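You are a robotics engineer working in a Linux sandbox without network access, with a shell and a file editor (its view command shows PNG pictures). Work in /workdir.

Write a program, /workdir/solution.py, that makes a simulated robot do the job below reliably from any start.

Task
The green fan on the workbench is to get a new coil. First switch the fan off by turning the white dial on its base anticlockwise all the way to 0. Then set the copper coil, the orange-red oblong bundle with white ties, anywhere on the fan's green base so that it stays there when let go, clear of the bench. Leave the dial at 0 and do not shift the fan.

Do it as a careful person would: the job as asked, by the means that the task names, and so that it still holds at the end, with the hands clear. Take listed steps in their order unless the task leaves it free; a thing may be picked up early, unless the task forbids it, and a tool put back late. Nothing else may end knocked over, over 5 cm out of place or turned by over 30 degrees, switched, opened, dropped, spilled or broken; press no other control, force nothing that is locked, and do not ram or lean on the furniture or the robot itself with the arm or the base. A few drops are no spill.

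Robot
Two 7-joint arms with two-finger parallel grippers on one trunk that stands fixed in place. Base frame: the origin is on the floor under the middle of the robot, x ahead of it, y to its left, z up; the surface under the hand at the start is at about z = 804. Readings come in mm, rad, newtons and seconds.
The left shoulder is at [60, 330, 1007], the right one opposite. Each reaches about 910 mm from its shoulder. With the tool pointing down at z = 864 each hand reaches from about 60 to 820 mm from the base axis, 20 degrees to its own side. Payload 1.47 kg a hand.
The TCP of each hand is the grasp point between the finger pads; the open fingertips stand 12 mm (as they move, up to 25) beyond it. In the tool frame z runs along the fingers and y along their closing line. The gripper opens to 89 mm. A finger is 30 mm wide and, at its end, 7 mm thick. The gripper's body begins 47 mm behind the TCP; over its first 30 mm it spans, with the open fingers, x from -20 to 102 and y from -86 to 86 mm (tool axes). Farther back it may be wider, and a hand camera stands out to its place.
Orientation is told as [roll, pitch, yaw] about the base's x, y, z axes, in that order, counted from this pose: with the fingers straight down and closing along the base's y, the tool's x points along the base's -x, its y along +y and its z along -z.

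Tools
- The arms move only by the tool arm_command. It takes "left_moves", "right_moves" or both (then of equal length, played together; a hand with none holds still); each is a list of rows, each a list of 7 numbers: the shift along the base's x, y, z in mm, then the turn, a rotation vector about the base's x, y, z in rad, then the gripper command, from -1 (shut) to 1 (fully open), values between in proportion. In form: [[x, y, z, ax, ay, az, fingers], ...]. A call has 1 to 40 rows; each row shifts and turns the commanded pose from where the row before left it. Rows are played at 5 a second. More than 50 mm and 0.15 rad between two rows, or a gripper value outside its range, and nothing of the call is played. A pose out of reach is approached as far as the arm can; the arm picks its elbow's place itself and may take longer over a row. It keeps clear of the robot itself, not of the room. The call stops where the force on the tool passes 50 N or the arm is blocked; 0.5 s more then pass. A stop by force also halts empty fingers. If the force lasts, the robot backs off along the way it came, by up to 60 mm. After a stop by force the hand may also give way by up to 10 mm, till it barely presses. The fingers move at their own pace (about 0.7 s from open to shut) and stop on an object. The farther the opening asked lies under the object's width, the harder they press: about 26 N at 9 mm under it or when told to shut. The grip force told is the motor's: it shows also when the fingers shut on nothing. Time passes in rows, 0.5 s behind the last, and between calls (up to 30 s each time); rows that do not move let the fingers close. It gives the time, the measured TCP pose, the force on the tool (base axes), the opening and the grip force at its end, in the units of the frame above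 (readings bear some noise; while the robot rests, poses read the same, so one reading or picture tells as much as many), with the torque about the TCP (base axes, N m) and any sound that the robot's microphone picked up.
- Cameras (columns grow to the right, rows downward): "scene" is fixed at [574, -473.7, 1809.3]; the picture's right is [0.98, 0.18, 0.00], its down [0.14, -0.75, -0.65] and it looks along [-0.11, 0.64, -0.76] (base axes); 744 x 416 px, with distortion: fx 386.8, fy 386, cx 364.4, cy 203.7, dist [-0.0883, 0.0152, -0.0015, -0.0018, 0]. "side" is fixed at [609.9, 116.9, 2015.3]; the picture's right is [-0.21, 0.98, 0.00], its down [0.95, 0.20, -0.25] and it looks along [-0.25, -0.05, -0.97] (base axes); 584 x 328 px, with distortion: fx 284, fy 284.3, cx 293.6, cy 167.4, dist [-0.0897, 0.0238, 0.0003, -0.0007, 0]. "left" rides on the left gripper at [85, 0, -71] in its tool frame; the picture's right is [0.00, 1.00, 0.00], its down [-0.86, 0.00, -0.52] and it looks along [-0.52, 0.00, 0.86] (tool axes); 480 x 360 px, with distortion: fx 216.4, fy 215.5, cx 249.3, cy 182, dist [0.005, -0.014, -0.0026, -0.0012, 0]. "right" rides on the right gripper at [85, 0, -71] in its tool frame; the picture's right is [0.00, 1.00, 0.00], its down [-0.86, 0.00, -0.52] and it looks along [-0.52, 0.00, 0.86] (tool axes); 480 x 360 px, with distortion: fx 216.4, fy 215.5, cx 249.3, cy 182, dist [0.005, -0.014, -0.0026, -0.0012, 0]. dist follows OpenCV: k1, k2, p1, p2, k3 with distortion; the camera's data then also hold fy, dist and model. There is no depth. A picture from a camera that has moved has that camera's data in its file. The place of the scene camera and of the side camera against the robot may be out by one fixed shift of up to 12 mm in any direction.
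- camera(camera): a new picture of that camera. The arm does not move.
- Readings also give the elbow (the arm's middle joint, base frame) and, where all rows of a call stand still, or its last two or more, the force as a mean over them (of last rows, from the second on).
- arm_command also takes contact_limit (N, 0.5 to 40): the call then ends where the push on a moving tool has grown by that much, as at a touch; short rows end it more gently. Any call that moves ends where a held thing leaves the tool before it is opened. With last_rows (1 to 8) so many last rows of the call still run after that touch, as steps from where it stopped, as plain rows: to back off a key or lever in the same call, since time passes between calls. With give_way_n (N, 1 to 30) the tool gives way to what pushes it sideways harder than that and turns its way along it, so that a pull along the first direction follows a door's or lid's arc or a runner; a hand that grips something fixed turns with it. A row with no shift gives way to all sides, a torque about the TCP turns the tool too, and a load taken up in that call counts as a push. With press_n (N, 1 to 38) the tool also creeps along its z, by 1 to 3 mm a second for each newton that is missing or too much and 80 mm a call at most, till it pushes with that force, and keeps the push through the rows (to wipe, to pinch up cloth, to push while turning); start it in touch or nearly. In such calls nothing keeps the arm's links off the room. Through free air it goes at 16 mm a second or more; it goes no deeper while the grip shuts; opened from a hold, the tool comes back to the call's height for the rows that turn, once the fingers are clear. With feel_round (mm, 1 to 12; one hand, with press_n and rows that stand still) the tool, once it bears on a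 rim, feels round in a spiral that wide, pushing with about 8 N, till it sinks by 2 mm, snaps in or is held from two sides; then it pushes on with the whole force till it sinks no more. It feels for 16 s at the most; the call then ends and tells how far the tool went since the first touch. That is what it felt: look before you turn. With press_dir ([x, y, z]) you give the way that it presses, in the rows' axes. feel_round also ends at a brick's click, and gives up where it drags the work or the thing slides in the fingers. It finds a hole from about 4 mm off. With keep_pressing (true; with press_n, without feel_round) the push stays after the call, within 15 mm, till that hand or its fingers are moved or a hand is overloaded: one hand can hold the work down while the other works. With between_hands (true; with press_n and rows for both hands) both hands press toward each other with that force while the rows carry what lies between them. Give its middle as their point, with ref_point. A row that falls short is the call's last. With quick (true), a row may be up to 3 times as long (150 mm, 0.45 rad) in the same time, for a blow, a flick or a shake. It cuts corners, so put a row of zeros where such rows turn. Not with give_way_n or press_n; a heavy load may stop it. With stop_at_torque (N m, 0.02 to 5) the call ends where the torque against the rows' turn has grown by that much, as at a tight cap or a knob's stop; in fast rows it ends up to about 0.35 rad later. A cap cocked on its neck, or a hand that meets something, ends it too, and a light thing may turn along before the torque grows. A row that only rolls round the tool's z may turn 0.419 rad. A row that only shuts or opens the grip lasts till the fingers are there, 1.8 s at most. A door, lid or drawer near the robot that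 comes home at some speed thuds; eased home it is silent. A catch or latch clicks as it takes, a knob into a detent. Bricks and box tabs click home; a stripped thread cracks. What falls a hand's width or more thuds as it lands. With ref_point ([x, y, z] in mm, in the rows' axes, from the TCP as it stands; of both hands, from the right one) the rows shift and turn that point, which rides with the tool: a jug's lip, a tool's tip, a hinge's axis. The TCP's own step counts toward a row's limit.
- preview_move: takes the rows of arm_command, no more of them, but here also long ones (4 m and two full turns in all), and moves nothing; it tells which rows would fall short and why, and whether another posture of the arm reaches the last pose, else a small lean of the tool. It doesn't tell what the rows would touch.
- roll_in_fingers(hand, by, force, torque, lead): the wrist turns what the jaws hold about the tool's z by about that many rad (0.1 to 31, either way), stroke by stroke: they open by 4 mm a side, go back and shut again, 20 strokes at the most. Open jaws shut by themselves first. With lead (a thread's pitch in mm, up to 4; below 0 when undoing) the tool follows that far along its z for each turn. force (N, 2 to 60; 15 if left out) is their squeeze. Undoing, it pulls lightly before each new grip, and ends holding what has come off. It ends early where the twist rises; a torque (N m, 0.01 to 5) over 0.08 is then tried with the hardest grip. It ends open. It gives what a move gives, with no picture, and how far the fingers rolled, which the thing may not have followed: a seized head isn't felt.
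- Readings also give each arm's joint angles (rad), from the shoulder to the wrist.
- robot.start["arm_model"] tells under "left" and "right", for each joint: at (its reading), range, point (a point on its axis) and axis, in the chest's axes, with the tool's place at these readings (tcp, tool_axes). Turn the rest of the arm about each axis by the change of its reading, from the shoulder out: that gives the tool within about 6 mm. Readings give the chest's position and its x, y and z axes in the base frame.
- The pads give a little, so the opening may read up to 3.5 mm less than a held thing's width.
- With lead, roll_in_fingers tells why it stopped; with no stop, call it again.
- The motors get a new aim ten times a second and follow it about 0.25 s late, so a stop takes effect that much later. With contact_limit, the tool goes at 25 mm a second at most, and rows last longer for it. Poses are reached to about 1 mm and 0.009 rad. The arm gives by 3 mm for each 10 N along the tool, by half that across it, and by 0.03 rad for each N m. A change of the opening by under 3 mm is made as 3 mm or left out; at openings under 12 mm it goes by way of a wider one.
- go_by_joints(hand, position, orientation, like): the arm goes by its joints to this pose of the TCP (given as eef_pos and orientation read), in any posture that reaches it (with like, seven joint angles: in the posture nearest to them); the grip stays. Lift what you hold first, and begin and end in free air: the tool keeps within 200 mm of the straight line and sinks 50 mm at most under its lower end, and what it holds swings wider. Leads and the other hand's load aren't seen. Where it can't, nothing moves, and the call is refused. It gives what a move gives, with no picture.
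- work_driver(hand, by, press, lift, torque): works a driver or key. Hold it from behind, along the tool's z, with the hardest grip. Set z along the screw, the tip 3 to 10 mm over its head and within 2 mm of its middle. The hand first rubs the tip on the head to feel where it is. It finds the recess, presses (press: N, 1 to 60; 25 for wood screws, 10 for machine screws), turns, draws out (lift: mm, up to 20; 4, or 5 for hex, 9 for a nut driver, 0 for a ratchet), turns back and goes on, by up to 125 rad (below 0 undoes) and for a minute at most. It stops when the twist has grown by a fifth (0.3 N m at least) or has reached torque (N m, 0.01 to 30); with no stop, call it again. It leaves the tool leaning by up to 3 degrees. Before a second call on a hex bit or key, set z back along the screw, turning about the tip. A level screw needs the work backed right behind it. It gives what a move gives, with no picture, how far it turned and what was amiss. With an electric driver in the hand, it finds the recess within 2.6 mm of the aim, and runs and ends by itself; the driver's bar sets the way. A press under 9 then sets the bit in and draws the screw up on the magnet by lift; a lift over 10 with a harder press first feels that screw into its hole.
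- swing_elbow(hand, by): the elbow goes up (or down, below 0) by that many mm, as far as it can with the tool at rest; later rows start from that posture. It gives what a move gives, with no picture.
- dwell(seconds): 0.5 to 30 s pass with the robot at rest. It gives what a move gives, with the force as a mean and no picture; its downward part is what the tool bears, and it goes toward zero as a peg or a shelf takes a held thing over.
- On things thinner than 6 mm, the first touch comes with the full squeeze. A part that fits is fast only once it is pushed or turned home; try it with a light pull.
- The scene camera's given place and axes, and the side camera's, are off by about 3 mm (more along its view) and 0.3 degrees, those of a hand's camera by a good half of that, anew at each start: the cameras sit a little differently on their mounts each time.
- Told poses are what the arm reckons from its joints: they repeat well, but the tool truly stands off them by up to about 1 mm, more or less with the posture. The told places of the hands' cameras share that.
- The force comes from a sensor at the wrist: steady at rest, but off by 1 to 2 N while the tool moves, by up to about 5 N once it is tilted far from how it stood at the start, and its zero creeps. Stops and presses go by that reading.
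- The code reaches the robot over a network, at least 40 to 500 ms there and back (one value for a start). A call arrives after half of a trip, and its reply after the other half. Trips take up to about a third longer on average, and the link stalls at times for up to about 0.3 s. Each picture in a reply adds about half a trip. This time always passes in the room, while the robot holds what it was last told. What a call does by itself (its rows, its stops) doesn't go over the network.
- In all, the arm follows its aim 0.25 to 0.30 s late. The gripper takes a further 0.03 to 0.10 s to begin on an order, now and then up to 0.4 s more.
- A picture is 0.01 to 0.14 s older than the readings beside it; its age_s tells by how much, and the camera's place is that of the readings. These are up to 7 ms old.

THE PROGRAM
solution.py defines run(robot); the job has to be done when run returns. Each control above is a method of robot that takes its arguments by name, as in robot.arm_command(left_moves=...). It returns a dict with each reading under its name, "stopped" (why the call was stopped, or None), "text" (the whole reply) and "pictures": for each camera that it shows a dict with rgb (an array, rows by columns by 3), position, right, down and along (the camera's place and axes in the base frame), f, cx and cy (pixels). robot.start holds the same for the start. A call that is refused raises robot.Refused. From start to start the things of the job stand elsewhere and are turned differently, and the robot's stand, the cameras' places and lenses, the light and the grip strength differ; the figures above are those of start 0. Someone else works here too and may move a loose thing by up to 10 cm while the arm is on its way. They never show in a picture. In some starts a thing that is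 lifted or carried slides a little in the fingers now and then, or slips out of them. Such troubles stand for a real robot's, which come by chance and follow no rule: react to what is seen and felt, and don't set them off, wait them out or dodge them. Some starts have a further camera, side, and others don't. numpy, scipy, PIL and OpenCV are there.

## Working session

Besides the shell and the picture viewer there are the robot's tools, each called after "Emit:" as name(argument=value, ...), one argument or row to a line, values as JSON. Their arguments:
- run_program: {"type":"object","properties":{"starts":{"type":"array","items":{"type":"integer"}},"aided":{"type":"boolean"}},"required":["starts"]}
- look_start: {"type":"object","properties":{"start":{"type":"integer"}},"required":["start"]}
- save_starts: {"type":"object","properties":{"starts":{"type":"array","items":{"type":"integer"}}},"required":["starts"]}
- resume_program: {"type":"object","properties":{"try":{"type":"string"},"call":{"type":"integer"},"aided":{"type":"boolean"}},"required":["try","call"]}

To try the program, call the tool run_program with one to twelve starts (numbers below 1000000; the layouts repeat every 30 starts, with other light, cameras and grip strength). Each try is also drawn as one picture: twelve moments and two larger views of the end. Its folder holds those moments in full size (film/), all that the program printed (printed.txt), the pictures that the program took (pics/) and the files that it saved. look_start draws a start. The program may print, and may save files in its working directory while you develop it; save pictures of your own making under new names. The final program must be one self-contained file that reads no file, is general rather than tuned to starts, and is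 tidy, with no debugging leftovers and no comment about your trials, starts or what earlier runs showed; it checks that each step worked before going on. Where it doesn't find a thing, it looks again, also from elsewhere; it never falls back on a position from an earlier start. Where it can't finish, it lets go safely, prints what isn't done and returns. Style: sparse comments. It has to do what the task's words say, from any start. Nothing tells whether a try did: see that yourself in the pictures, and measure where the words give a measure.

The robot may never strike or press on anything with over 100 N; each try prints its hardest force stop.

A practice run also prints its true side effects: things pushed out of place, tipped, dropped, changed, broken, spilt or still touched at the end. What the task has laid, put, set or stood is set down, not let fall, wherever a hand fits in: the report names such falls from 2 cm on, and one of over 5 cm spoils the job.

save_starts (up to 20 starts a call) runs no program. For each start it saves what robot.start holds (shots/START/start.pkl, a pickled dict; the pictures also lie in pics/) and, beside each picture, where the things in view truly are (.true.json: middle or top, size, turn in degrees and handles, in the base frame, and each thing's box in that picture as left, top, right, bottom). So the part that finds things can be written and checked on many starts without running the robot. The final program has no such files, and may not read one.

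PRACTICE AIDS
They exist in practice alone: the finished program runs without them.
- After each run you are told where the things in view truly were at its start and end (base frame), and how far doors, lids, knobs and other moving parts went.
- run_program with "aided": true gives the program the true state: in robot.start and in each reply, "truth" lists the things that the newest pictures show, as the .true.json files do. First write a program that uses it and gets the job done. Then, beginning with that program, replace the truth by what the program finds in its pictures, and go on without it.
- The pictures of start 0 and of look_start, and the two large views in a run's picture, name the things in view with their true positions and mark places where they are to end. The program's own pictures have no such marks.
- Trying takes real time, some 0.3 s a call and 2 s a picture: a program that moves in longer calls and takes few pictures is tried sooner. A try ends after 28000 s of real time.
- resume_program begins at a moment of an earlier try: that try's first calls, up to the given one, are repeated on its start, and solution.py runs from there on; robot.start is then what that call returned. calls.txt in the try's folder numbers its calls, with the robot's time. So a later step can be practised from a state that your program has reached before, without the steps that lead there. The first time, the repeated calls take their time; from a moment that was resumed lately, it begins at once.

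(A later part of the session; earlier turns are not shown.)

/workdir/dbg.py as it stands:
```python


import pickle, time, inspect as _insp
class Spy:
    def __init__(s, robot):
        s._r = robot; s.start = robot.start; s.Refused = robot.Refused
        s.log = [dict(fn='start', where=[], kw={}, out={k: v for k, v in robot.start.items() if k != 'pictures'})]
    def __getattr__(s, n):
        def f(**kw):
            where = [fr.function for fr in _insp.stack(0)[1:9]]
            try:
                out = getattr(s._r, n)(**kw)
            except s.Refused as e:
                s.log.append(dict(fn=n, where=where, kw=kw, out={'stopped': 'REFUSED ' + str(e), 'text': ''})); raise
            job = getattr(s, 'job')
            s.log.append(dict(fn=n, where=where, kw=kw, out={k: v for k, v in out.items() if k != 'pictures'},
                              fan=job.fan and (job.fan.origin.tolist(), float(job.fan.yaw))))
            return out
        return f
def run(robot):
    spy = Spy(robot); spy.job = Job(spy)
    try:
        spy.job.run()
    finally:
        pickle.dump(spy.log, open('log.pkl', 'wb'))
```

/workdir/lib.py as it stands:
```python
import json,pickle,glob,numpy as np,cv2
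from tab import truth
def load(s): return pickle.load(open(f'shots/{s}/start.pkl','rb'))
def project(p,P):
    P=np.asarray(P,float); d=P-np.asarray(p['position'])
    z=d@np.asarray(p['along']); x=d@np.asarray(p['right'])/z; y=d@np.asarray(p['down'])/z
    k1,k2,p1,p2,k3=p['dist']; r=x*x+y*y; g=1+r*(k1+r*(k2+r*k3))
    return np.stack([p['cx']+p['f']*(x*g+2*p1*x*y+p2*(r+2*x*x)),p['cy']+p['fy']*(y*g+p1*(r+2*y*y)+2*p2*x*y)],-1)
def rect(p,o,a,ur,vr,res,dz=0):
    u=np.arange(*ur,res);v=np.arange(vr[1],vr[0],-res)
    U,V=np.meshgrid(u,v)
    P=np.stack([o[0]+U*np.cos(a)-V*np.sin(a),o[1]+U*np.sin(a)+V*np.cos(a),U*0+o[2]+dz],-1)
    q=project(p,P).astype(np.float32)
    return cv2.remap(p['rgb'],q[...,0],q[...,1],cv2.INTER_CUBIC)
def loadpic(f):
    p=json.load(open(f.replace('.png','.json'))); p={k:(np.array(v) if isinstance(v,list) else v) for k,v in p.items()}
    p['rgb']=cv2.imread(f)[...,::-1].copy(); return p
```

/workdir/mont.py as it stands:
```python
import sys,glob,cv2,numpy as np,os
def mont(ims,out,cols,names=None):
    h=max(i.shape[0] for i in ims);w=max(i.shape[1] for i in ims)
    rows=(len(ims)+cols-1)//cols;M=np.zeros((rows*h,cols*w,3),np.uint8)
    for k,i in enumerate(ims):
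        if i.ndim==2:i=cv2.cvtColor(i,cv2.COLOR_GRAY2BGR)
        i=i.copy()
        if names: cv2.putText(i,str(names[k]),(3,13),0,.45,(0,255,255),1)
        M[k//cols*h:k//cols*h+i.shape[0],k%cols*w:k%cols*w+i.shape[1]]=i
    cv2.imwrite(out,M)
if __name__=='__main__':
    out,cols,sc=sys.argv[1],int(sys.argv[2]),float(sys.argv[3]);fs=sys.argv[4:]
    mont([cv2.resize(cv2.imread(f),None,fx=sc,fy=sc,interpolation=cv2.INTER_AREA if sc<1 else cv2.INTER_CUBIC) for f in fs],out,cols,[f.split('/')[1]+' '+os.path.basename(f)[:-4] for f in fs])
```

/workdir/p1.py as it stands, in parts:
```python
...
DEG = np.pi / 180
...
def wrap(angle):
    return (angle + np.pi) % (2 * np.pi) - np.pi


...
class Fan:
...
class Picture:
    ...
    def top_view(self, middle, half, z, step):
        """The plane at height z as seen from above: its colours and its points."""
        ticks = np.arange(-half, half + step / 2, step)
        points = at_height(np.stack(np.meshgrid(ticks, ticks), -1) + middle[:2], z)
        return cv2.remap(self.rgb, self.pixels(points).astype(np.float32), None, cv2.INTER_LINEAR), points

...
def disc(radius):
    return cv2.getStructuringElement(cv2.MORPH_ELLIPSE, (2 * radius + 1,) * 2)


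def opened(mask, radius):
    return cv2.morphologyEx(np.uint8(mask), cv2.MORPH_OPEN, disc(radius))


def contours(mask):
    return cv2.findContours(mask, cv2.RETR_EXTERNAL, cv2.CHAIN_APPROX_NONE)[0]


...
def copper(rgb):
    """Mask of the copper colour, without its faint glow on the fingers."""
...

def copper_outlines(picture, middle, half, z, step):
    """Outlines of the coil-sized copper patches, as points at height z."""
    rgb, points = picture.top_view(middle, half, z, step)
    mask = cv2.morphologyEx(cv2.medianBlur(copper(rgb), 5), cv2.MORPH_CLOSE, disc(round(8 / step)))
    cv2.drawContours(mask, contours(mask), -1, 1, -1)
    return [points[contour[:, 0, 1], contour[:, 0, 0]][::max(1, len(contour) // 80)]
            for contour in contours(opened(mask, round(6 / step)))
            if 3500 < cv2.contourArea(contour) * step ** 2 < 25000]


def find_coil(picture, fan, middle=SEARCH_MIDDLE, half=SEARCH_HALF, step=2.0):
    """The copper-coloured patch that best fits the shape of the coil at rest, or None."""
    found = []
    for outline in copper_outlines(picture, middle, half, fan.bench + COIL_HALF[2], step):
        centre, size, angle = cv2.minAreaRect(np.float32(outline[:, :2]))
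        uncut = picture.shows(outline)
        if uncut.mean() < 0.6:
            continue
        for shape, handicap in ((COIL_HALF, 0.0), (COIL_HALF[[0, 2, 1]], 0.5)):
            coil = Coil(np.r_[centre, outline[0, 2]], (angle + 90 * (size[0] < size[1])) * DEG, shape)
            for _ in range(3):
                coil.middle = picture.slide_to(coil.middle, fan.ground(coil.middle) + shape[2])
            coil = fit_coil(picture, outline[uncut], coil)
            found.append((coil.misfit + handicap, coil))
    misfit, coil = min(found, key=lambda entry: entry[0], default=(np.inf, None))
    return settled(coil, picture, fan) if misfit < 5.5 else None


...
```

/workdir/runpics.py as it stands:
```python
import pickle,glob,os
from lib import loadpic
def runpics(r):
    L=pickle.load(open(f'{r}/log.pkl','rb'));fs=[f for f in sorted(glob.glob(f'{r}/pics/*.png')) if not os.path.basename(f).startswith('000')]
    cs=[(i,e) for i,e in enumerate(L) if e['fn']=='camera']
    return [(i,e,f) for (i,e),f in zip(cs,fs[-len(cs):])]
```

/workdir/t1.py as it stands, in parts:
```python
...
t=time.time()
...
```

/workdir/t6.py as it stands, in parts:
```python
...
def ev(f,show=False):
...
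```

View /workdir/v/a.png

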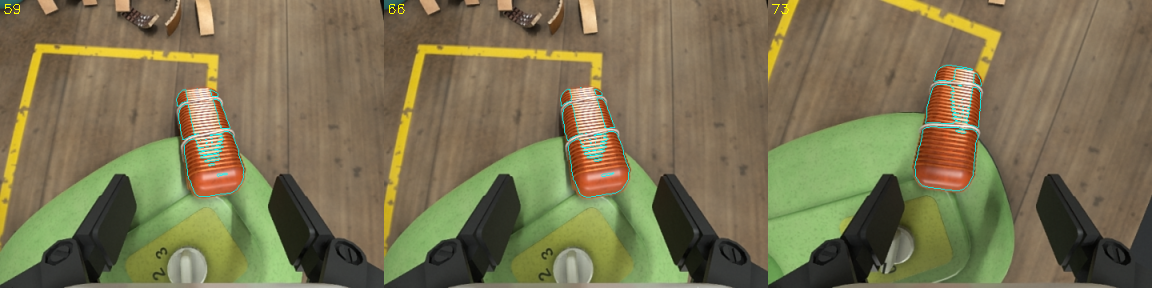

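```bash
cd /workdir && cat > t3.py <<'E'
from p1 import *
from runpics import *
import time
np.set_printoptions(suppress=True,precision=1,linewidth=170)
E=[];t=time.time()
for r in sorted(glob.glob('runs/009*')+glob.glob('runs/01[01256]*')):
    for i,e,f in runpics(r):
        if e['where'][1:3]!=['measure_coil','reach_round_coil'] and e['where'][1:3]!=['measure_coil','inspect']: continue
        if r.startswith('runs/009') and i>34: continue
        fan=Fan(np.array(e['fan'][0]),e['fan'][1]);p=Picture(loadpic(f));c=find_coil(p,fan,p.position,260,1.)
        C={t['name']:t for t in e['out']['truth']}['copper coil']
        if c is None: print(r,i,None,e['where'][2]);continue
        x=np.r_[c.middle-C['centre'],wrap(2*(c.yaw-(C['yaw']+90)*DEG))/2/DEG,c.misfit,c.half[2]]
        if C['tilt']==0:
            E.append(x)
            if abs(x[:4]).max()>7 or x[4]>2.5 or x[5]>20: print(r,i,x,e['where'][2])
E=np.array(E);print(len(E),E.mean(0),E.std(0),abs(E).max(0),(time.time()-t)/len(E))
E
python3 t3.py; python3 - <<'E'
s=open('p1.py').read()
a=s.index('def copper_outlines(');b=s.index('def find_coil(')
s=s[:a]+'''def copper_outlines(picture, middle, half, z, step):
    """Outlines of the coil-sized copper patches at height z; also of their hulls, as glare may eat into them."""
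    rgb, points = picture.top_view(middle, half, z, step)
    mask = cv2.morphologyEx(cv2.medianBlur(copper(rgb), 5), cv2.MORPH_CLOSE, disc(round(8 / step)))
    patches, outlines = contours(mask), []
    for shapes in (patches, map(cv2.convexHull, patches)):
        for shape in shapes:
            cv2.fillPoly(mask, [shape], 1)
        outlines += contours(opened(mask, round(6 / step)))
    return [points[outline[:, 0, 1], outline[:, 0, 0]][::max(1, len(outline) // 80)]
            for outline in outlines if 3500 < cv2.contourArea(outline) * step ** 2 < 25000]


'''+s[b:]
open('p1.py','w').write(s)
E
echo; python3 t3.py; python3 t1.py | tail -11 | head -7 | cut -c1-160; python3 -c "
from t6 import *
ev(track_coil)"
```

```text
runs/010_start1 46 None inspect
runs/010_start10 49 None inspect
runs/010_start11 49 None inspect
runs/010_start13 51 None inspect
runs/010_start2 49 None inspect
runs/010_start3 50 None inspect
runs/010_start4 70 None inspect
runs/010_start5 50 None inspect
runs/010_start5 179 None inspect
runs/010_start6 51 None inspect
runs/010_start7 47 None inspect
runs/010_start7 100 None inspect
runs/010_start8 49 None inspect
runs/010_start9 46 None inspect
runs/011_start14 49 None inspect
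runs/011_start15 49 None inspect
runs/011_start16 50 None inspect
runs/011_start17 65 None inspect
runs/011_start18 49 None inspect
runs/011_start19 49 None inspect
runs/011_start21 52 None inspect
runs/011_start22 49 None inspect
runs/011_start24 50 None inspect
runs/011_start25 33 None reach_round_coil
runs/011_start25 57 None inspect
runs/011_start27 50 None inspect
runs/011_start28 49 None inspect
runs/012_start12 80 None inspect
runs/012_start13 49 None inspect
runs/012_start15 78 None inspect
runs/012_start16 51 None inspect
runs/012_start18 50 None inspect
runs/012_start29 52 None inspect
runs/012_start29 76 None inspect
runs/015_start20 80 None inspect
runs/015_start23 53 None inspect
runs/015_start29 54 None inspect
runs/015_start7 73 None inspect
runs/016_start1 77 None inspect
runs/016_start10 151 None inspect
runs/016_start11 80 None inspect
runs/016_start14 111 None inspect
runs/016_start2 86 None inspect
runs/016_start3 164 None inspect
runs/016_start8 131 None inspect
runs/016_start9 59 None reach_round_coil
runs/016_start9 66 None reach_round_coil
runs/016_start9 95 None inspect
103 [ 1.3  0.3 -0.1  0.   0.6 18. ] [1.9 1.7 1.3 0.5 0.1 0. ] [ 4.4  5.1  5.7  1.1  1.1 18. ] 0.1585559868118138

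runs/010_start1 46 None inspect
runs/010_start10 49 None inspect
runs/010_start11 49 None inspect
runs/010_start13 51 None inspect
runs/010_start2 49 None inspect
runs/010_start3 50 None inspect
runs/010_start4 70 None inspect
runs/010_start5 50 None inspect
runs/010_start5 179 None inspect
runs/010_start6 51 None inspect
runs/010_start7 47 None inspect
runs/010_start7 100 None inspect
runs/010_start8 49 None inspect
runs/010_start9 46 None inspect
runs/011_start14 49 None inspect
runs/011_start15 49 None inspect
runs/011_start16 50 None inspect
runs/011_start17 65 None inspect
runs/011_start18 49 None inspect
runs/011_start19 49 None inspect
runs/011_start21 52 None inspect
runs/011_start22 49 None inspect
runs/011_start24 50 None inspect
runs/011_start25 33 [-7.   3.7  6.4 -9.9  1.9 24.5] reach_round_coil
runs/011_start25 57 None inspect
runs/011_start27 50 None inspect
runs/011_start28 49 None inspect
runs/012_start12 80 [-19.   73.5  -3.2 -71.2   0.9  18. ] inspect
runs/012_start13 49 None inspect
runs/012_start15 78 None inspect
runs/012_start16 51 None inspect
runs/012_start18 50 None inspect
runs/012_start29 52 None inspect
runs/012_start29 76 None inspect
runs/015_start20 80 None inspect
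runs/015_start23 53 None inspect
runs/015_start29 54 None inspect
runs/015_start7 73 None inspect
runs/016_start1 77 None inspect
runs/016_start10 151 None inspect
runs/016_start11 80 None inspect
runs/016_start14 111 None inspect
runs/016_start2 32 [ 1.1 -7.3 -0.3 -0.1  0.6 18. ] reach_round_coil
runs/016_start2 86 None inspect
runs/016_start3 164 None inspect
runs/016_start8 131 None inspect
runs/016_start9 95 None inspect
105 [ 1.   1.1 -0.  -0.7  0.6 18.1] [2.8 7.3 1.3 7.  0.2 0.6] [19.  73.5  6.4 71.2  1.9 24.5] 0.2416063081650507
57 [-9.  -5.4 13.5  2.1]
[-1.3 -1.7  4.3  0.4] [4.  2.8 5.1 1.7] [11.9  8.1 14.9  4.1] 0.8565882205963135
scene 100 [-2.6  0.2  0.3  0.8  1.  18. ] [6.9 6.2 0.5 2.9 0.2 0. ] [22.3 20.4  1.  10.4  1.6 18. ]
right 100 [-0.8 -2.1  0.3 -0.2  0.9 18. ] [2.  2.2 0.5 1.8 0.2 0. ] [ 6.4  9.   1.   5.6  1.8 18. ]
left 99 [-2.1 -1.2  0.3 -0.   1.  18. ] [2.5 2.9 0.5 3.  0.2 0. ] [ 9.2  9.1  1.   9.3  1.8 18. ]
side 100 [-0.7 -0.9  0.3  0.1  1.3 18. ] [5.6 5.6 0.5 1.2 0.6 0. ] [14.7 12.6  1.   4.1  5.2 18. ]
left none 1 [22.] [0.] [22]
nan 0 mean [ 0.3 -1.1  3.8 -2.9  0.5] sd [1.3 1.6 3.2 1.4 0.1] max [4.  5.1 9.3 5.5 1.5] tilt [-0.8  1.1 -0.4 -0.6 -2.2 -2.8 -3.  -5.8 -7.2 -7.6]
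```

```bash
cd /workdir && wc -l p1.py p2.py dbg.py && cat p1.py
```

```text
  514 p1.py
  380 p2.py
   25 dbg.py
  919 total
"""Switch the green fan off at its dial, then lay the copper coil on the fan's base.

Lengths are in mm, angles in rad. A tool pose is [x, y, z, yaw, lean_x, lean_y]: the lean is the angle
by which the wrist tips from the vertical, as a horizontal vector.
"""
from dataclasses import dataclass, replace
from itertools import cycle, product

import cv2
import numpy as np
from scipy.ndimage import map_coordinates
from scipy.optimize import least_squares
from scipy.spatial.transform import Rotation

DEG = np.pi / 180
UP = np.array([0.0, 0.0, 1.0])
BENCH_Z = 802.0
SEARCH_MIDDLE, SEARCH_HALF = (560.0, 0.0), 520.0

FINGERS_DOWN = np.diag([-1.0, 1.0, -1.0])
OPEN = 89.0
UPPER_ARM, FOREARM, WRIST_OFFSET, TOOL_LENGTH = 297.7, 351.2, 76.0, 247.0
STRETCH_RANGE = (200.0, 634.0)
CLEARANCE, DIAL_HOVER, COIL_HOVER, LIFT, CARRY = 32.0, 26.0, 80.0, 28.0, 35.0

# Fan frame: origin under the dial on the flat top of the base, x toward the column.
BASE_HEIGHT, BASE_MIDDLE, BASE_HALF = 58.0, np.array([60.0, 0.0]), np.array([172.0, 132.0])
LABEL_HALF, LABEL_TAPER, LABEL_CORNER = (47.6, 35.4), 0.031, 10.8
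DISC_RADIUS, DISC_TOP, RIDGE_TOP = 17.5, 8.0, 21.0
ZERO_MARK = 60 * DEG
COLUMN_FOOT, COLUMN_AXIS, COLUMN_RADIUS = np.array([160.0, 0, 0]), np.array([0.24, 0, 0.971]), 36.0
CAGE_MIDDLE, CAGE_AXIS = np.array([155.0, -58, 476]), np.array([-0.838, -0.359, 0.410])
SEAT = np.array([68.0, 0.0, 0.0])

COIL_HALF, COIL_CORNER = np.array([65.0, 24.5, 18.0]), 11.0


class Trouble(Exception):
    """A step did not work."""


# ---------------------------------------------------------------- geometry

def wrap(angle):
    return (angle + np.pi) % (2 * np.pi) - np.pi


def heading(angle):
    return np.stack([np.cos(angle), np.sin(angle)], -1)


def bearing(vector):
    return np.arctan2(vector[1], vector[0])


def norm(vectors):
    return np.linalg.norm(vectors, axis=-1)


def at_height(points, z):
    return np.concatenate([points, np.full(np.shape(points)[:-1] + (1,), z)], -1)


def tipped(yaw, lean=(0.0, 0.0)):
    return (Rotation.from_rotvec([-lean[1], lean[0], 0]) * Rotation.from_rotvec(yaw * UP)).as_matrix()


def tool_axes(pose):
    return tipped(pose[3], pose[4:]) @ FINGERS_DOWN


def lean_along(pose):
    return pose[4:] @ heading(pose[3])


def shifted(pose, shift=(0, 0, 0), turn=0.0):
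    return pose + np.r_[shift, turn, 0, 0]


def backed(pose, distance):
    return shifted(pose, -distance * tool_axes(pose)[:, 2])


@dataclass
class Fan:
    origin: np.ndarray
    yaw: float

    @property
    def bench(self):
        return self.origin[2] - BASE_HEIGHT

    def world(self, points):
        return self.origin + np.asarray(points) @ tipped(self.yaw).T

    def local(self, points):
        return (np.asarray(points) - self.origin) @ tipped(self.yaw)

    def ground(self, points):
        """Height of the domed base, or else the bench, under the points."""
        outward = (np.abs((self.local(points)[..., :2] - BASE_MIDDLE) / BASE_HALF) ** 3).sum(-1)
        return self.bench + BASE_HEIGHT * np.sqrt(np.clip(1 - outward, 0, 1))

    def skyline(self, points):
        """Height of the highest thing under the points, the dial included."""
        over_dial = norm(self.local(points)[:, :2]).min() < 2 * DISC_RADIUS
        return self.origin[2] + RIDGE_TOP if over_dial else self.ground(points).max()

    def cage_distance(self, points):
        offset = self.local(points) - CAGE_MIDDLE
        ahead = offset @ CAGE_AXIS
        radial = norm(np.cross(offset, CAGE_AXIS))
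        return np.minimum(np.hypot(np.maximum(radial - 150, 0), ahead),
                          np.hypot(np.maximum(radial - 60, 0), ahead - 25)) - 50

    def column_distance(self, points):
        return norm(np.cross(self.local(points) - COLUMN_FOOT, COLUMN_AXIS)) - COLUMN_RADIUS


@dataclass
class Coil:
    middle: np.ndarray
    yaw: float
    half: np.ndarray
    pitch: float = 0.0
    misfit: float = 0.0

    @property
    def axes(self):
        return tipped(self.yaw, self.pitch * heading(self.yaw))

    @property
    def bottom(self):
        return self.middle[2] - np.abs(self.axes[2]) @ self.half

    def facing(self, yaw):
        """The same coil, told from the end that lies toward this yaw."""
        flips = round((yaw - self.yaw) / np.pi)
        return replace(self, yaw=self.yaw + flips * np.pi, pitch=self.pitch * (-1) ** flips)

    def carried(self, start, end):
        """The coil after riding with the tool from one pose to another."""
        return replace(self, middle=end[:3] + tool_axes(end) @ tool_axes(start).T @ (self.middle - start[:3]),
                       yaw=self.yaw + end[3] - start[3], pitch=self.pitch + lean_along(end) - lean_along(start))

    def footprint(self, grow):
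        grid = np.array(list(product(np.linspace(-1, 1, 7), (-1, 0, 1), (0,))))
        return self.middle + grid * (self.half + grow) @ self.axes.T

    def lies_like(self, other, tolerance):
        swing = COIL_HALF[0] * abs(np.sin(self.yaw - other.yaw))
        return max(norm(self.middle[:2] - other.middle[:2]), swing) < tolerance


# ---------------------------------------------------------------- seeing

class Picture:
    def __init__(self, data):
        self.rgb = np.ascontiguousarray(data["rgb"], np.float32) / 255
        self.position = np.array(data["position"], float)
        self.axes = np.array([data["right"], data["down"], data["along"]], float)
        self.focal = np.array([data["f"], data.get("fy", data["f"])], float)
        self.centre = np.array([data["cx"], data["cy"]], float)
        self.dist = np.array(data.get("dist", np.zeros(5)), float)

    def pixels(self, points):
        seen = (points - self.position) @ self.axes.T
        depth = np.maximum(seen[..., 2], 1.0)
        x, y = seen[..., 0] / depth, seen[..., 1] / depth
        k1, k2, p1, p2, k3 = self.dist
        r2 = np.minimum(x * x + y * y, 2.5)
        gain = 1 + r2 * (k1 + r2 * (k2 + r2 * k3))
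        bent = np.stack([x * gain + 2 * p1 * x * y + p2 * (r2 + 2 * x * x),
                         y * gain + 2 * p2 * x * y + p1 * (r2 + 2 * y * y)], -1)
        return np.where(seen[..., 2:] > 0.2 * norm(seen)[..., None], self.centre + self.focal * bent, -1e3)

    def shows(self, points):
        """Which points lie inside the picture, above the strip that the gripper's body hides."""
        rows, columns = self.rgb.shape[:2]
        pixels = self.pixels(points)
        return np.all((pixels > 4) & (pixels < [columns - 5, rows - 32]), -1)

    def top_view(self, middle, half, z, step):
        """The plane at height z as seen from above: its colours and its points."""
        ticks = np.arange(-half, half + step / 2, step)
        points = at_height(np.stack(np.meshgrid(ticks, ticks), -1) + middle[:2], z)
        return cv2.remap(self.rgb, self.pixels(points).astype(np.float32), None, cv2.INTER_LINEAR), points

    def slide_to(self, points, z):
        """Move points along their lines of sight to height z."""
        rays = points - self.position
        return self.position + rays * (z - self.position[2]) / rays[..., 2:]


def disc(radius):
    return cv2.getStructuringElement(cv2.MORPH_ELLIPSE, (2 * radius + 1,) * 2)


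def opened(mask, radius):
    return cv2.morphologyEx(np.uint8(mask), cv2.MORPH_OPEN, disc(radius))


def contours(mask):
    return cv2.findContours(mask, cv2.RETR_EXTERNAL, cv2.CHAIN_APPROX_NONE)[0]


def fan_colours(rgb):
    """Masks of the green plastic and of the yellow label, by hue relative to the plastic's own."""
    hue, saturation, value = cv2.split(cv2.cvtColor(rgb, cv2.COLOR_RGB2HSV))
    coloured = (saturation > 0.12) & (value > 0.2)
    greenish = coloured & (saturation > 0.25) & (hue > 72) & (hue < 120)
    tint = np.median(hue[greenish]) if greenish.any() else 88.0
    return (coloured & (hue >= tint - 13) & (hue < tint + 30),
            coloured & (saturation > 0.22) & (hue < tint - 13) & (hue > tint - 40))


def spot_dial(picture, z, step=4.0):
    """The place on the plane z that is ringed by yellow and then by green, and how clearly so."""
    rgb, points = picture.top_view(SEARCH_MIDDLE, SEARCH_HALF, z, step)
    radius = np.hypot(*np.mgrid[-20:21, -20:21]) * step
    score = 1.0
    for mask, (inner, outer) in zip(fan_colours(rgb), ((58, 80), (21, 34))):
        ring = np.float32((radius >= inner) & (radius <= outer))
        score = score * cv2.filter2D(np.float32(mask), -1, ring / ring.sum(), borderType=cv2.BORDER_CONSTANT)
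    peak = np.unravel_index(score.argmax(), score.shape)
    return score[peak], points[peak]


def find_fan(pictures, z):
    """Rough pose of the fan, or None."""
    spots = [(*spot_dial(picture, z), picture) for picture in pictures]
    top_score, best, _ = max(spots, key=lambda spot: spot[0])
    if top_score < 0.4:
        return None
    spots = [spot for spot in spots if spot[0] > 0.6 * top_score and norm(spot[1] - best) < 70]
    across = [0.1 * np.outer(UP, UP)]
    for _, point, picture in spots:
        ray = (point - picture.position) / norm(point - picture.position)
        across.append(np.eye(3) - np.outer(ray, ray))
    targets = [matrix @ point for matrix, point in zip(across, [best] + [spot[1] for spot in spots])]
    origin = np.linalg.lstsq(np.vstack(across), np.concatenate(targets), rcond=None)[0]

    rim = heading(np.arange(0, 360, 5) * DEG)
    rim = BASE_HALF * np.sign(rim) * np.abs(rim) ** (2 / 3)
    rings = ((0.8, -22, 1), (0.88, -32, 1), (0.95, -42, 1), (1.05, -52, -1), (1.12, -55, -1), (1.2, -58, -1))
    outline = np.array([at_height(BASE_MIDDLE + scale * rim, height) for scale, height, _ in rings])
    fans = [Fan(origin, yaw) for yaw in np.arange(-180, 180, 2) * DEG]
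    points = np.array([fan.world(outline) for fan in fans])
    score = 0.0
    for _, _, picture in spots:
        pixels = picture.pixels(points)
        green = map_coordinates(np.float32(fan_colours(picture.rgb)[0]), [pixels[..., 1], pixels[..., 0]],
                                order=1, cval=0.5)
        score = score + green.mean(-1) @ [sign for _, _, sign in rings]
    return fans[score.argmax()]


def fit_label(picture, fan):
    """Exact pose of the fan from the outline of the dial's label in a close picture, or None."""
    rgb, points = picture.top_view(fan.origin, 85, fan.origin[2], 0.5)
    green, yellow = fan_colours(cv2.GaussianBlur(rgb, (0, 0), 1.5))
    outlines = contours(opened(yellow, 4))
    if not outlines:
        return None
    columns, rows = max(outlines, key=cv2.contourArea)[:, 0].T
    beside_green = cv2.dilate(opened(green, 3), disc(2))
    edge = points[rows, columns][beside_green[rows, columns] > 0]
    if len(edge) < 200:
        return None

    def off_outline(state):
        x, y, _ = Fan(state[:3], state[3]).local(picture.slide_to(edge, state[2])).T
        out = np.stack([np.abs(x) - LABEL_HALF[0], np.abs(y) - LABEL_HALF[1] - LABEL_TAPER * x], -1) + LABEL_CORNER
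        return norm(np.maximum(out, 0)) + np.minimum(out.max(-1), 0) - LABEL_CORNER

    state = np.r_[fan.origin, fan.yaw]
    for scale in (3.0, 0.5):
        state = least_squares(off_outline, state, loss="cauchy", f_scale=scale, x_scale=[1, 1, 1, 0.02]).x
    if (np.abs(off_outline(state)) < 1.2).sum() < 280 or norm(state[:3] - fan.origin) > 50:
        return None
    return Fan(state[:3], state[3])


def read_dial(picture, fan):
    """How far the dial stands clockwise of the 0 mark, by the direction in which its ridge's edges run."""
    angles = np.arange(-90, 90) * DEG
    patch = at_height(np.stack(np.meshgrid(np.arange(-12, 13), np.arange(-7, 8)), -1), DISC_TOP + 4)
    pixels = picture.pixels(np.array([Fan(fan.origin, fan.yaw + angle).world(patch) for angle in angles]))
    edges = np.diff(map_coordinates(picture.rgb.mean(-1), [pixels[..., 1], pixels[..., 0]]), axis=1)
    straightness = (edges.mean(-1) ** 2).sum(-1) / (edges ** 2 + 1e-9).mean(-1).sum(-1)
    return ZERO_MARK - angles[straightness.argmax()]


def copper(rgb):
    """Mask of the copper colour, without its faint glow on the fingers."""
    red, green, blue = cv2.split(cv2.GaussianBlur(rgb, (0, 0), 1.0))
    mask = ((red - 2 * green + blue > 0.075 * (red + green) + 0.012) & (red > 1.36 * green)
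            & (green - blue > 0.08 * (red - blue)))
    if mask.any():
        mask &= red - green > 0.3 * np.median((red - green)[mask])
    return np.uint8(mask)


def fit_coil(picture, outline, guess):
    """Fit a rounded box so that the lines of sight through the outline just graze it."""
    rays = np.stack([picture.slide_to(outline, guess.middle[2] + z) for z in np.arange(-45, 46, 3.0)])

    def posed(state):
        return replace(guess, middle=state[:3], yaw=state[3], pitch=state[4])

    def off_surface(state):
        out = np.abs((rays - state[:3]) @ posed(state).axes) - guess.half + COIL_CORNER
        gaps = (norm(np.maximum(out, 0)) + np.minimum(out.max(-1), 0) - COIL_CORNER).min(0)
        return np.r_[gaps, np.repeat([(state[2] - guess.middle[2]) / 25, state[4] / 0.8], 4)]

    state = least_squares(off_surface, np.r_[guess.middle, guess.yaw, 0.0], loss="soft_l1", max_nfev=30,
                          x_scale=[1, 1, 3, 0.02, 0.1]).x
    return replace(posed(state), misfit=np.sqrt(np.mean(off_surface(state) ** 2)))


def settled(coil, picture, fan):
    """Size alone tells distance poorly, so take the coil's height mainly from what it lies on."""
    ground = fan.ground(coil.middle + np.outer(np.linspace(-1, 1, 7), coil.half[0] * coil.axes[:, 0]))
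    rest = (ground + ground[::-1]).max() / 2 + coil.half[2]
    on_fan = ground.max() > fan.bench
    z = np.clip(coil.middle[2], rest - 4 * on_fan, rest + 10 * on_fan)
    return replace(coil, middle=picture.slide_to(coil.middle, z), pitch=coil.pitch * on_fan)


def copper_outlines(picture, middle, half, z, step):
    """Outlines of the coil-sized copper patches at height z; also of their hulls, as glare may eat into them."""
    rgb, points = picture.top_view(middle, half, z, step)
    mask = cv2.morphologyEx(cv2.medianBlur(copper(rgb), 5), cv2.MORPH_CLOSE, disc(round(8 / step)))
    patches, outlines = contours(mask), []
    for shapes in (patches, map(cv2.convexHull, patches)):
        for shape in shapes:
            cv2.fillPoly(mask, [shape], 1)
        outlines += contours(opened(mask, round(6 / step)))
    return [points[outline[:, 0, 1], outline[:, 0, 0]][::max(1, len(outline) // 80)]
            for outline in outlines if 3500 < cv2.contourArea(outline) * step ** 2 < 25000]


def find_coil(picture, fan, middle=SEARCH_MIDDLE, half=SEARCH_HALF, step=2.0):
    """The copper-coloured patch that best fits the shape of the coil at rest, or None."""
    found = []
    for outline in copper_outlines(picture, middle, half, fan.bench + COIL_HALF[2], step):
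        centre, size, angle = cv2.minAreaRect(np.float32(outline[:, :2]))
        uncut = picture.shows(outline)
        if uncut.mean() < 0.6:
            continue
        for shape, handicap in ((COIL_HALF, 0.0), (COIL_HALF[[0, 2, 1]], 0.5)):
            coil = Coil(np.r_[centre, outline[0, 2]], (angle + 90 * (size[0] < size[1])) * DEG, shape)
            for _ in range(3):
                coil.middle = picture.slide_to(coil.middle, fan.ground(coil.middle) + shape[2])
            coil = fit_coil(picture, outline[uncut], coil)
            found.append((coil.misfit + handicap, coil))
    misfit, coil = min(found, key=lambda entry: entry[0], default=(np.inf, None))
    return settled(coil, picture, fan) if misfit < 5.5 else None


def best_coil(pictures, fan):
    coils = filter(None, (find_coil(picture, fan) for picture in pictures))
    return min(coils, key=lambda coil: coil.misfit, default=None)


def track_coil(picture, coil):
    """Refit a coil that is expected about here, or None."""
    outlines = (line[picture.shows(line)] for line in copper_outlines(picture, coil.middle, 140, coil.middle[2], 1.0))
    fits = [fit_coil(picture, outline, coil) for outline in outlines if len(outline) > 20]
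    return min((fit for fit in fits if fit.misfit < 4), key=lambda fit: fit.misfit, default=None)


@dataclass
class Hold:
    """How the coil sits in the fingers: where it is and where the hand's camera sees it, at one tool pose."""
    pose: np.ndarray
    coil: Coil
    seen: Coil

    def update(self, picture, pose):
        """Take in a new picture; tells how far the coil has sunk in the fingers, or None if it is not seen."""
        seen = track_coil(picture, self.seen.carried(self.pose, pose))
        if seen is None:
            return None
        seen = seen.carried(pose, self.pose)
        slide, swing = seen.middle - self.seen.middle, seen.pitch - self.seen.pitch
        self.coil = replace(self.coil, middle=self.coil.middle + slide, pitch=self.coil.pitch + swing)
        self.seen = seen
        return -slide[2]

    def skimming(self, pose, fan):
        """The pose at the height that carries the coil just clear of what is under it."""
        coil = self.coil.carried(self.pose, pose)
        return shifted(pose, (fan.skyline(coil.footprint(25)) + CARRY - coil.bottom) * UP)

    def laying(self, place, yaw, share):
        """The pose that lays the coil on the place, the wrist undoing this share of its pitch."""
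        pose = np.r_[place, yaw, (lean_along(self.pose) - share * self.coil.pitch) * heading(yaw)]
        coil = self.coil.carried(self.pose, pose)
        along = (place - coil.middle)[:2] @ heading(yaw)
        return shifted(pose, at_height(along * heading(yaw), place[2] - coil.bottom))


# ---------------------------------------------------------------- planning

def wrist_point(shoulder, pose):
    axis = tool_axes(pose)[:, 2]
    flange = pose[:3] - TOOL_LENGTH * axis
    inward = shoulder - flange - axis * ((shoulder - flange) @ axis)
    return flange + WRIST_OFFSET * inward / max(norm(inward), 1e-6)


def in_reach(shoulder, pose):
    return STRETCH_RANGE[0] < norm(wrist_point(shoulder, pose) - shoulder) < STRETCH_RANGE[1]


def clearance(shoulder, pose, fan):
    """Free room between the arm, elbow up, and the fan's cage and column."""
    axes = tool_axes(pose)
    wrist = wrist_point(shoulder, pose)
    stretch = norm(shoulder - wrist)
    inward = (shoulder - wrist) / stretch
    upward = UP - inward * inward[2]
    bend = np.arccos(np.clip((FOREARM ** 2 + stretch ** 2 - UPPER_ARM ** 2) / (2 * FOREARM * stretch), -1, 1))
    forearm = np.cos(bend) * inward + np.sin(bend) * upward / max(norm(upward), 1e-6)
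    centres = np.vstack([pose[:3] - np.outer([130, 170, 210, 250], axes[:, 2]),
                         pose[:3] + axes @ [85, 0, -75],
                         wrist + np.outer([0, 80, 160, 240], forearm)])
    radii = np.array([48] * 4 + [32] + [65] * 4)
    return (np.minimum(fan.cage_distance(centres), fan.column_distance(centres)) - radii).min()


def workable(shoulder, fan, *poses):
    return all(in_reach(shoulder, pose) and clearance(shoulder, pose, fan) > CLEARANCE for pose in poses)


def bent_clear(shoulder, fan, path):
    """The path, bowed away from the fan's cage as far as the arm needs."""
    needed = min(CLEARANCE, clearance(shoulder, path[0], fan), clearance(shoulder, path[-1], fan)) - 6
    bow = np.outer(np.sin(np.linspace(0, np.pi, len(path))), np.r_[-heading(fan.yaw), 0, 0, 0, 0])
    for depth in range(0, 200, 20):
        if all(clearance(shoulder, pose, fan) > needed for pose in path + depth * bow):
            return path + depth * bow
    raise Trouble("there is no free way past the fan's cage")


def twist(shoulder, pose):
    """About how far the wrist's last joint stands from the middle of its range."""
    return wrap(pose[3] - bearing(pose[:3] - shoulder) - np.pi)


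def dial_pose(fan, yaw, lean):
    """Fingertips just clear of the dial's disc, either side of its ridge."""
    tips = DISC_TOP + 2 + DISC_RADIUS * np.tan(norm(lean))
    hold = (tips + RIDGE_TOP) / 2
    return backed(np.r_[fan.origin + hold * UP, yaw, lean], 25 - (hold - tips) / np.cos(norm(lean)))


def plan_dial(arms, fan):
    """The arm and the least lean that reach the dial from under the cage, or None."""
    options = []
    for arm in arms:
        for angle in np.arange(4, 28) * DEG:
            poses = [dial_pose(fan, fan.yaw, angle * way) for way in heading(np.arange(0, 360, 10) * DEG)]
            poses = [pose for pose in poses if workable(arm.shoulder, fan, pose, backed(pose, DIAL_HOVER))]
            if poses:
                pose = max(poses, key=lambda pose: clearance(arm.shoulder, pose, fan))
                options.append((angle - 1.2 * DEG * arm.side, arm, pose[4:]))
                break
    return min(options, key=lambda option: option[0])[1:] if options else None


def coil_pose(middle, yaw, lean):
    """Pads on the coil's flanks, the wrist leaning along its length."""
    return backed(np.r_[middle + UP, yaw, lean * heading(yaw)], 14)


def plan_seat(shoulder, fan, lean):
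    """The yaw at which a coil held with this lean can be laid between dial and column, or None."""
    for skew, side in product((20, 25, 15, 30), (1, -1)):
        yaw = fan.yaw + side * (90 + skew) * DEG
        pose = coil_pose(fan.world(SEAT) + COIL_HALF[2] * UP, yaw, lean)
        if abs(twist(shoulder, pose)) < 110 * DEG and workable(shoulder, fan, pose, shifted(pose, CARRY * UP)):
            return yaw
    return None


def plan_grasps(arms, fan, coil):
    """Ways to take the coil as (arm, yaw, lean, yaw to seat it or None), best first."""
    options = []
    for arm, lean in product(arms, np.arange(0, 50, 5) * DEG):
        seat_yaw = plan_seat(arm.shoulder, fan, lean)
        for yaw in (coil.yaw, coil.yaw + np.pi):
            pose = coil_pose(coil.middle, yaw, lean)
            turn = abs(twist(arm.shoulder, pose))
            if turn < 110 * DEG and workable(arm.shoulder, fan, pose, backed(pose, COIL_HOVER)):
                room = min(clearance(arm.shoulder, backed(pose, COIL_HOVER), fan), 120)
                cost = 20 * (seat_yaw is None) - 2 * arm.side + 3 * abs(lean - 30 * DEG) + 0.5 * turn - room / 100
                options.append((cost, arm, yaw, lean, seat_yaw))
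    return [option[1:] for option in sorted(options, key=lambda option: option[0])]


def plan_stopover(arms, arm, fan, lean, home):
    """Place and yaw near the coil's first place at which to put it down for a better grasp, or None."""
    toward_fan = at_height(heading(bearing(fan.origin - home.middle)), 0.0)
    choices = product(range(0, 120, 30), np.arange(-90, 91, 15) * DEG, (0, np.pi))
    for shift, turn, flip in sorted(choices, key=lambda choice: choice[0] + COIL_HALF[0] * abs(choice[1])):
        coil = replace(home, middle=home.middle + shift * toward_fan, yaw=home.yaw + turn + flip)
        pose = coil_pose(coil.middle, coil.yaw, lean)
        if (fan.ground(coil.footprint(30)).max() == fan.bench and abs(twist(arm.shoulder, pose)) < 125 * DEG
                and workable(arm.shoulder, fan, pose, backed(pose, COIL_HOVER))
                and any(grasp[3] is not None for grasp in plan_grasps(arms, fan, coil))):
            return at_height(coil.middle[:2], fan.bench), coil.yaw
    return None
```

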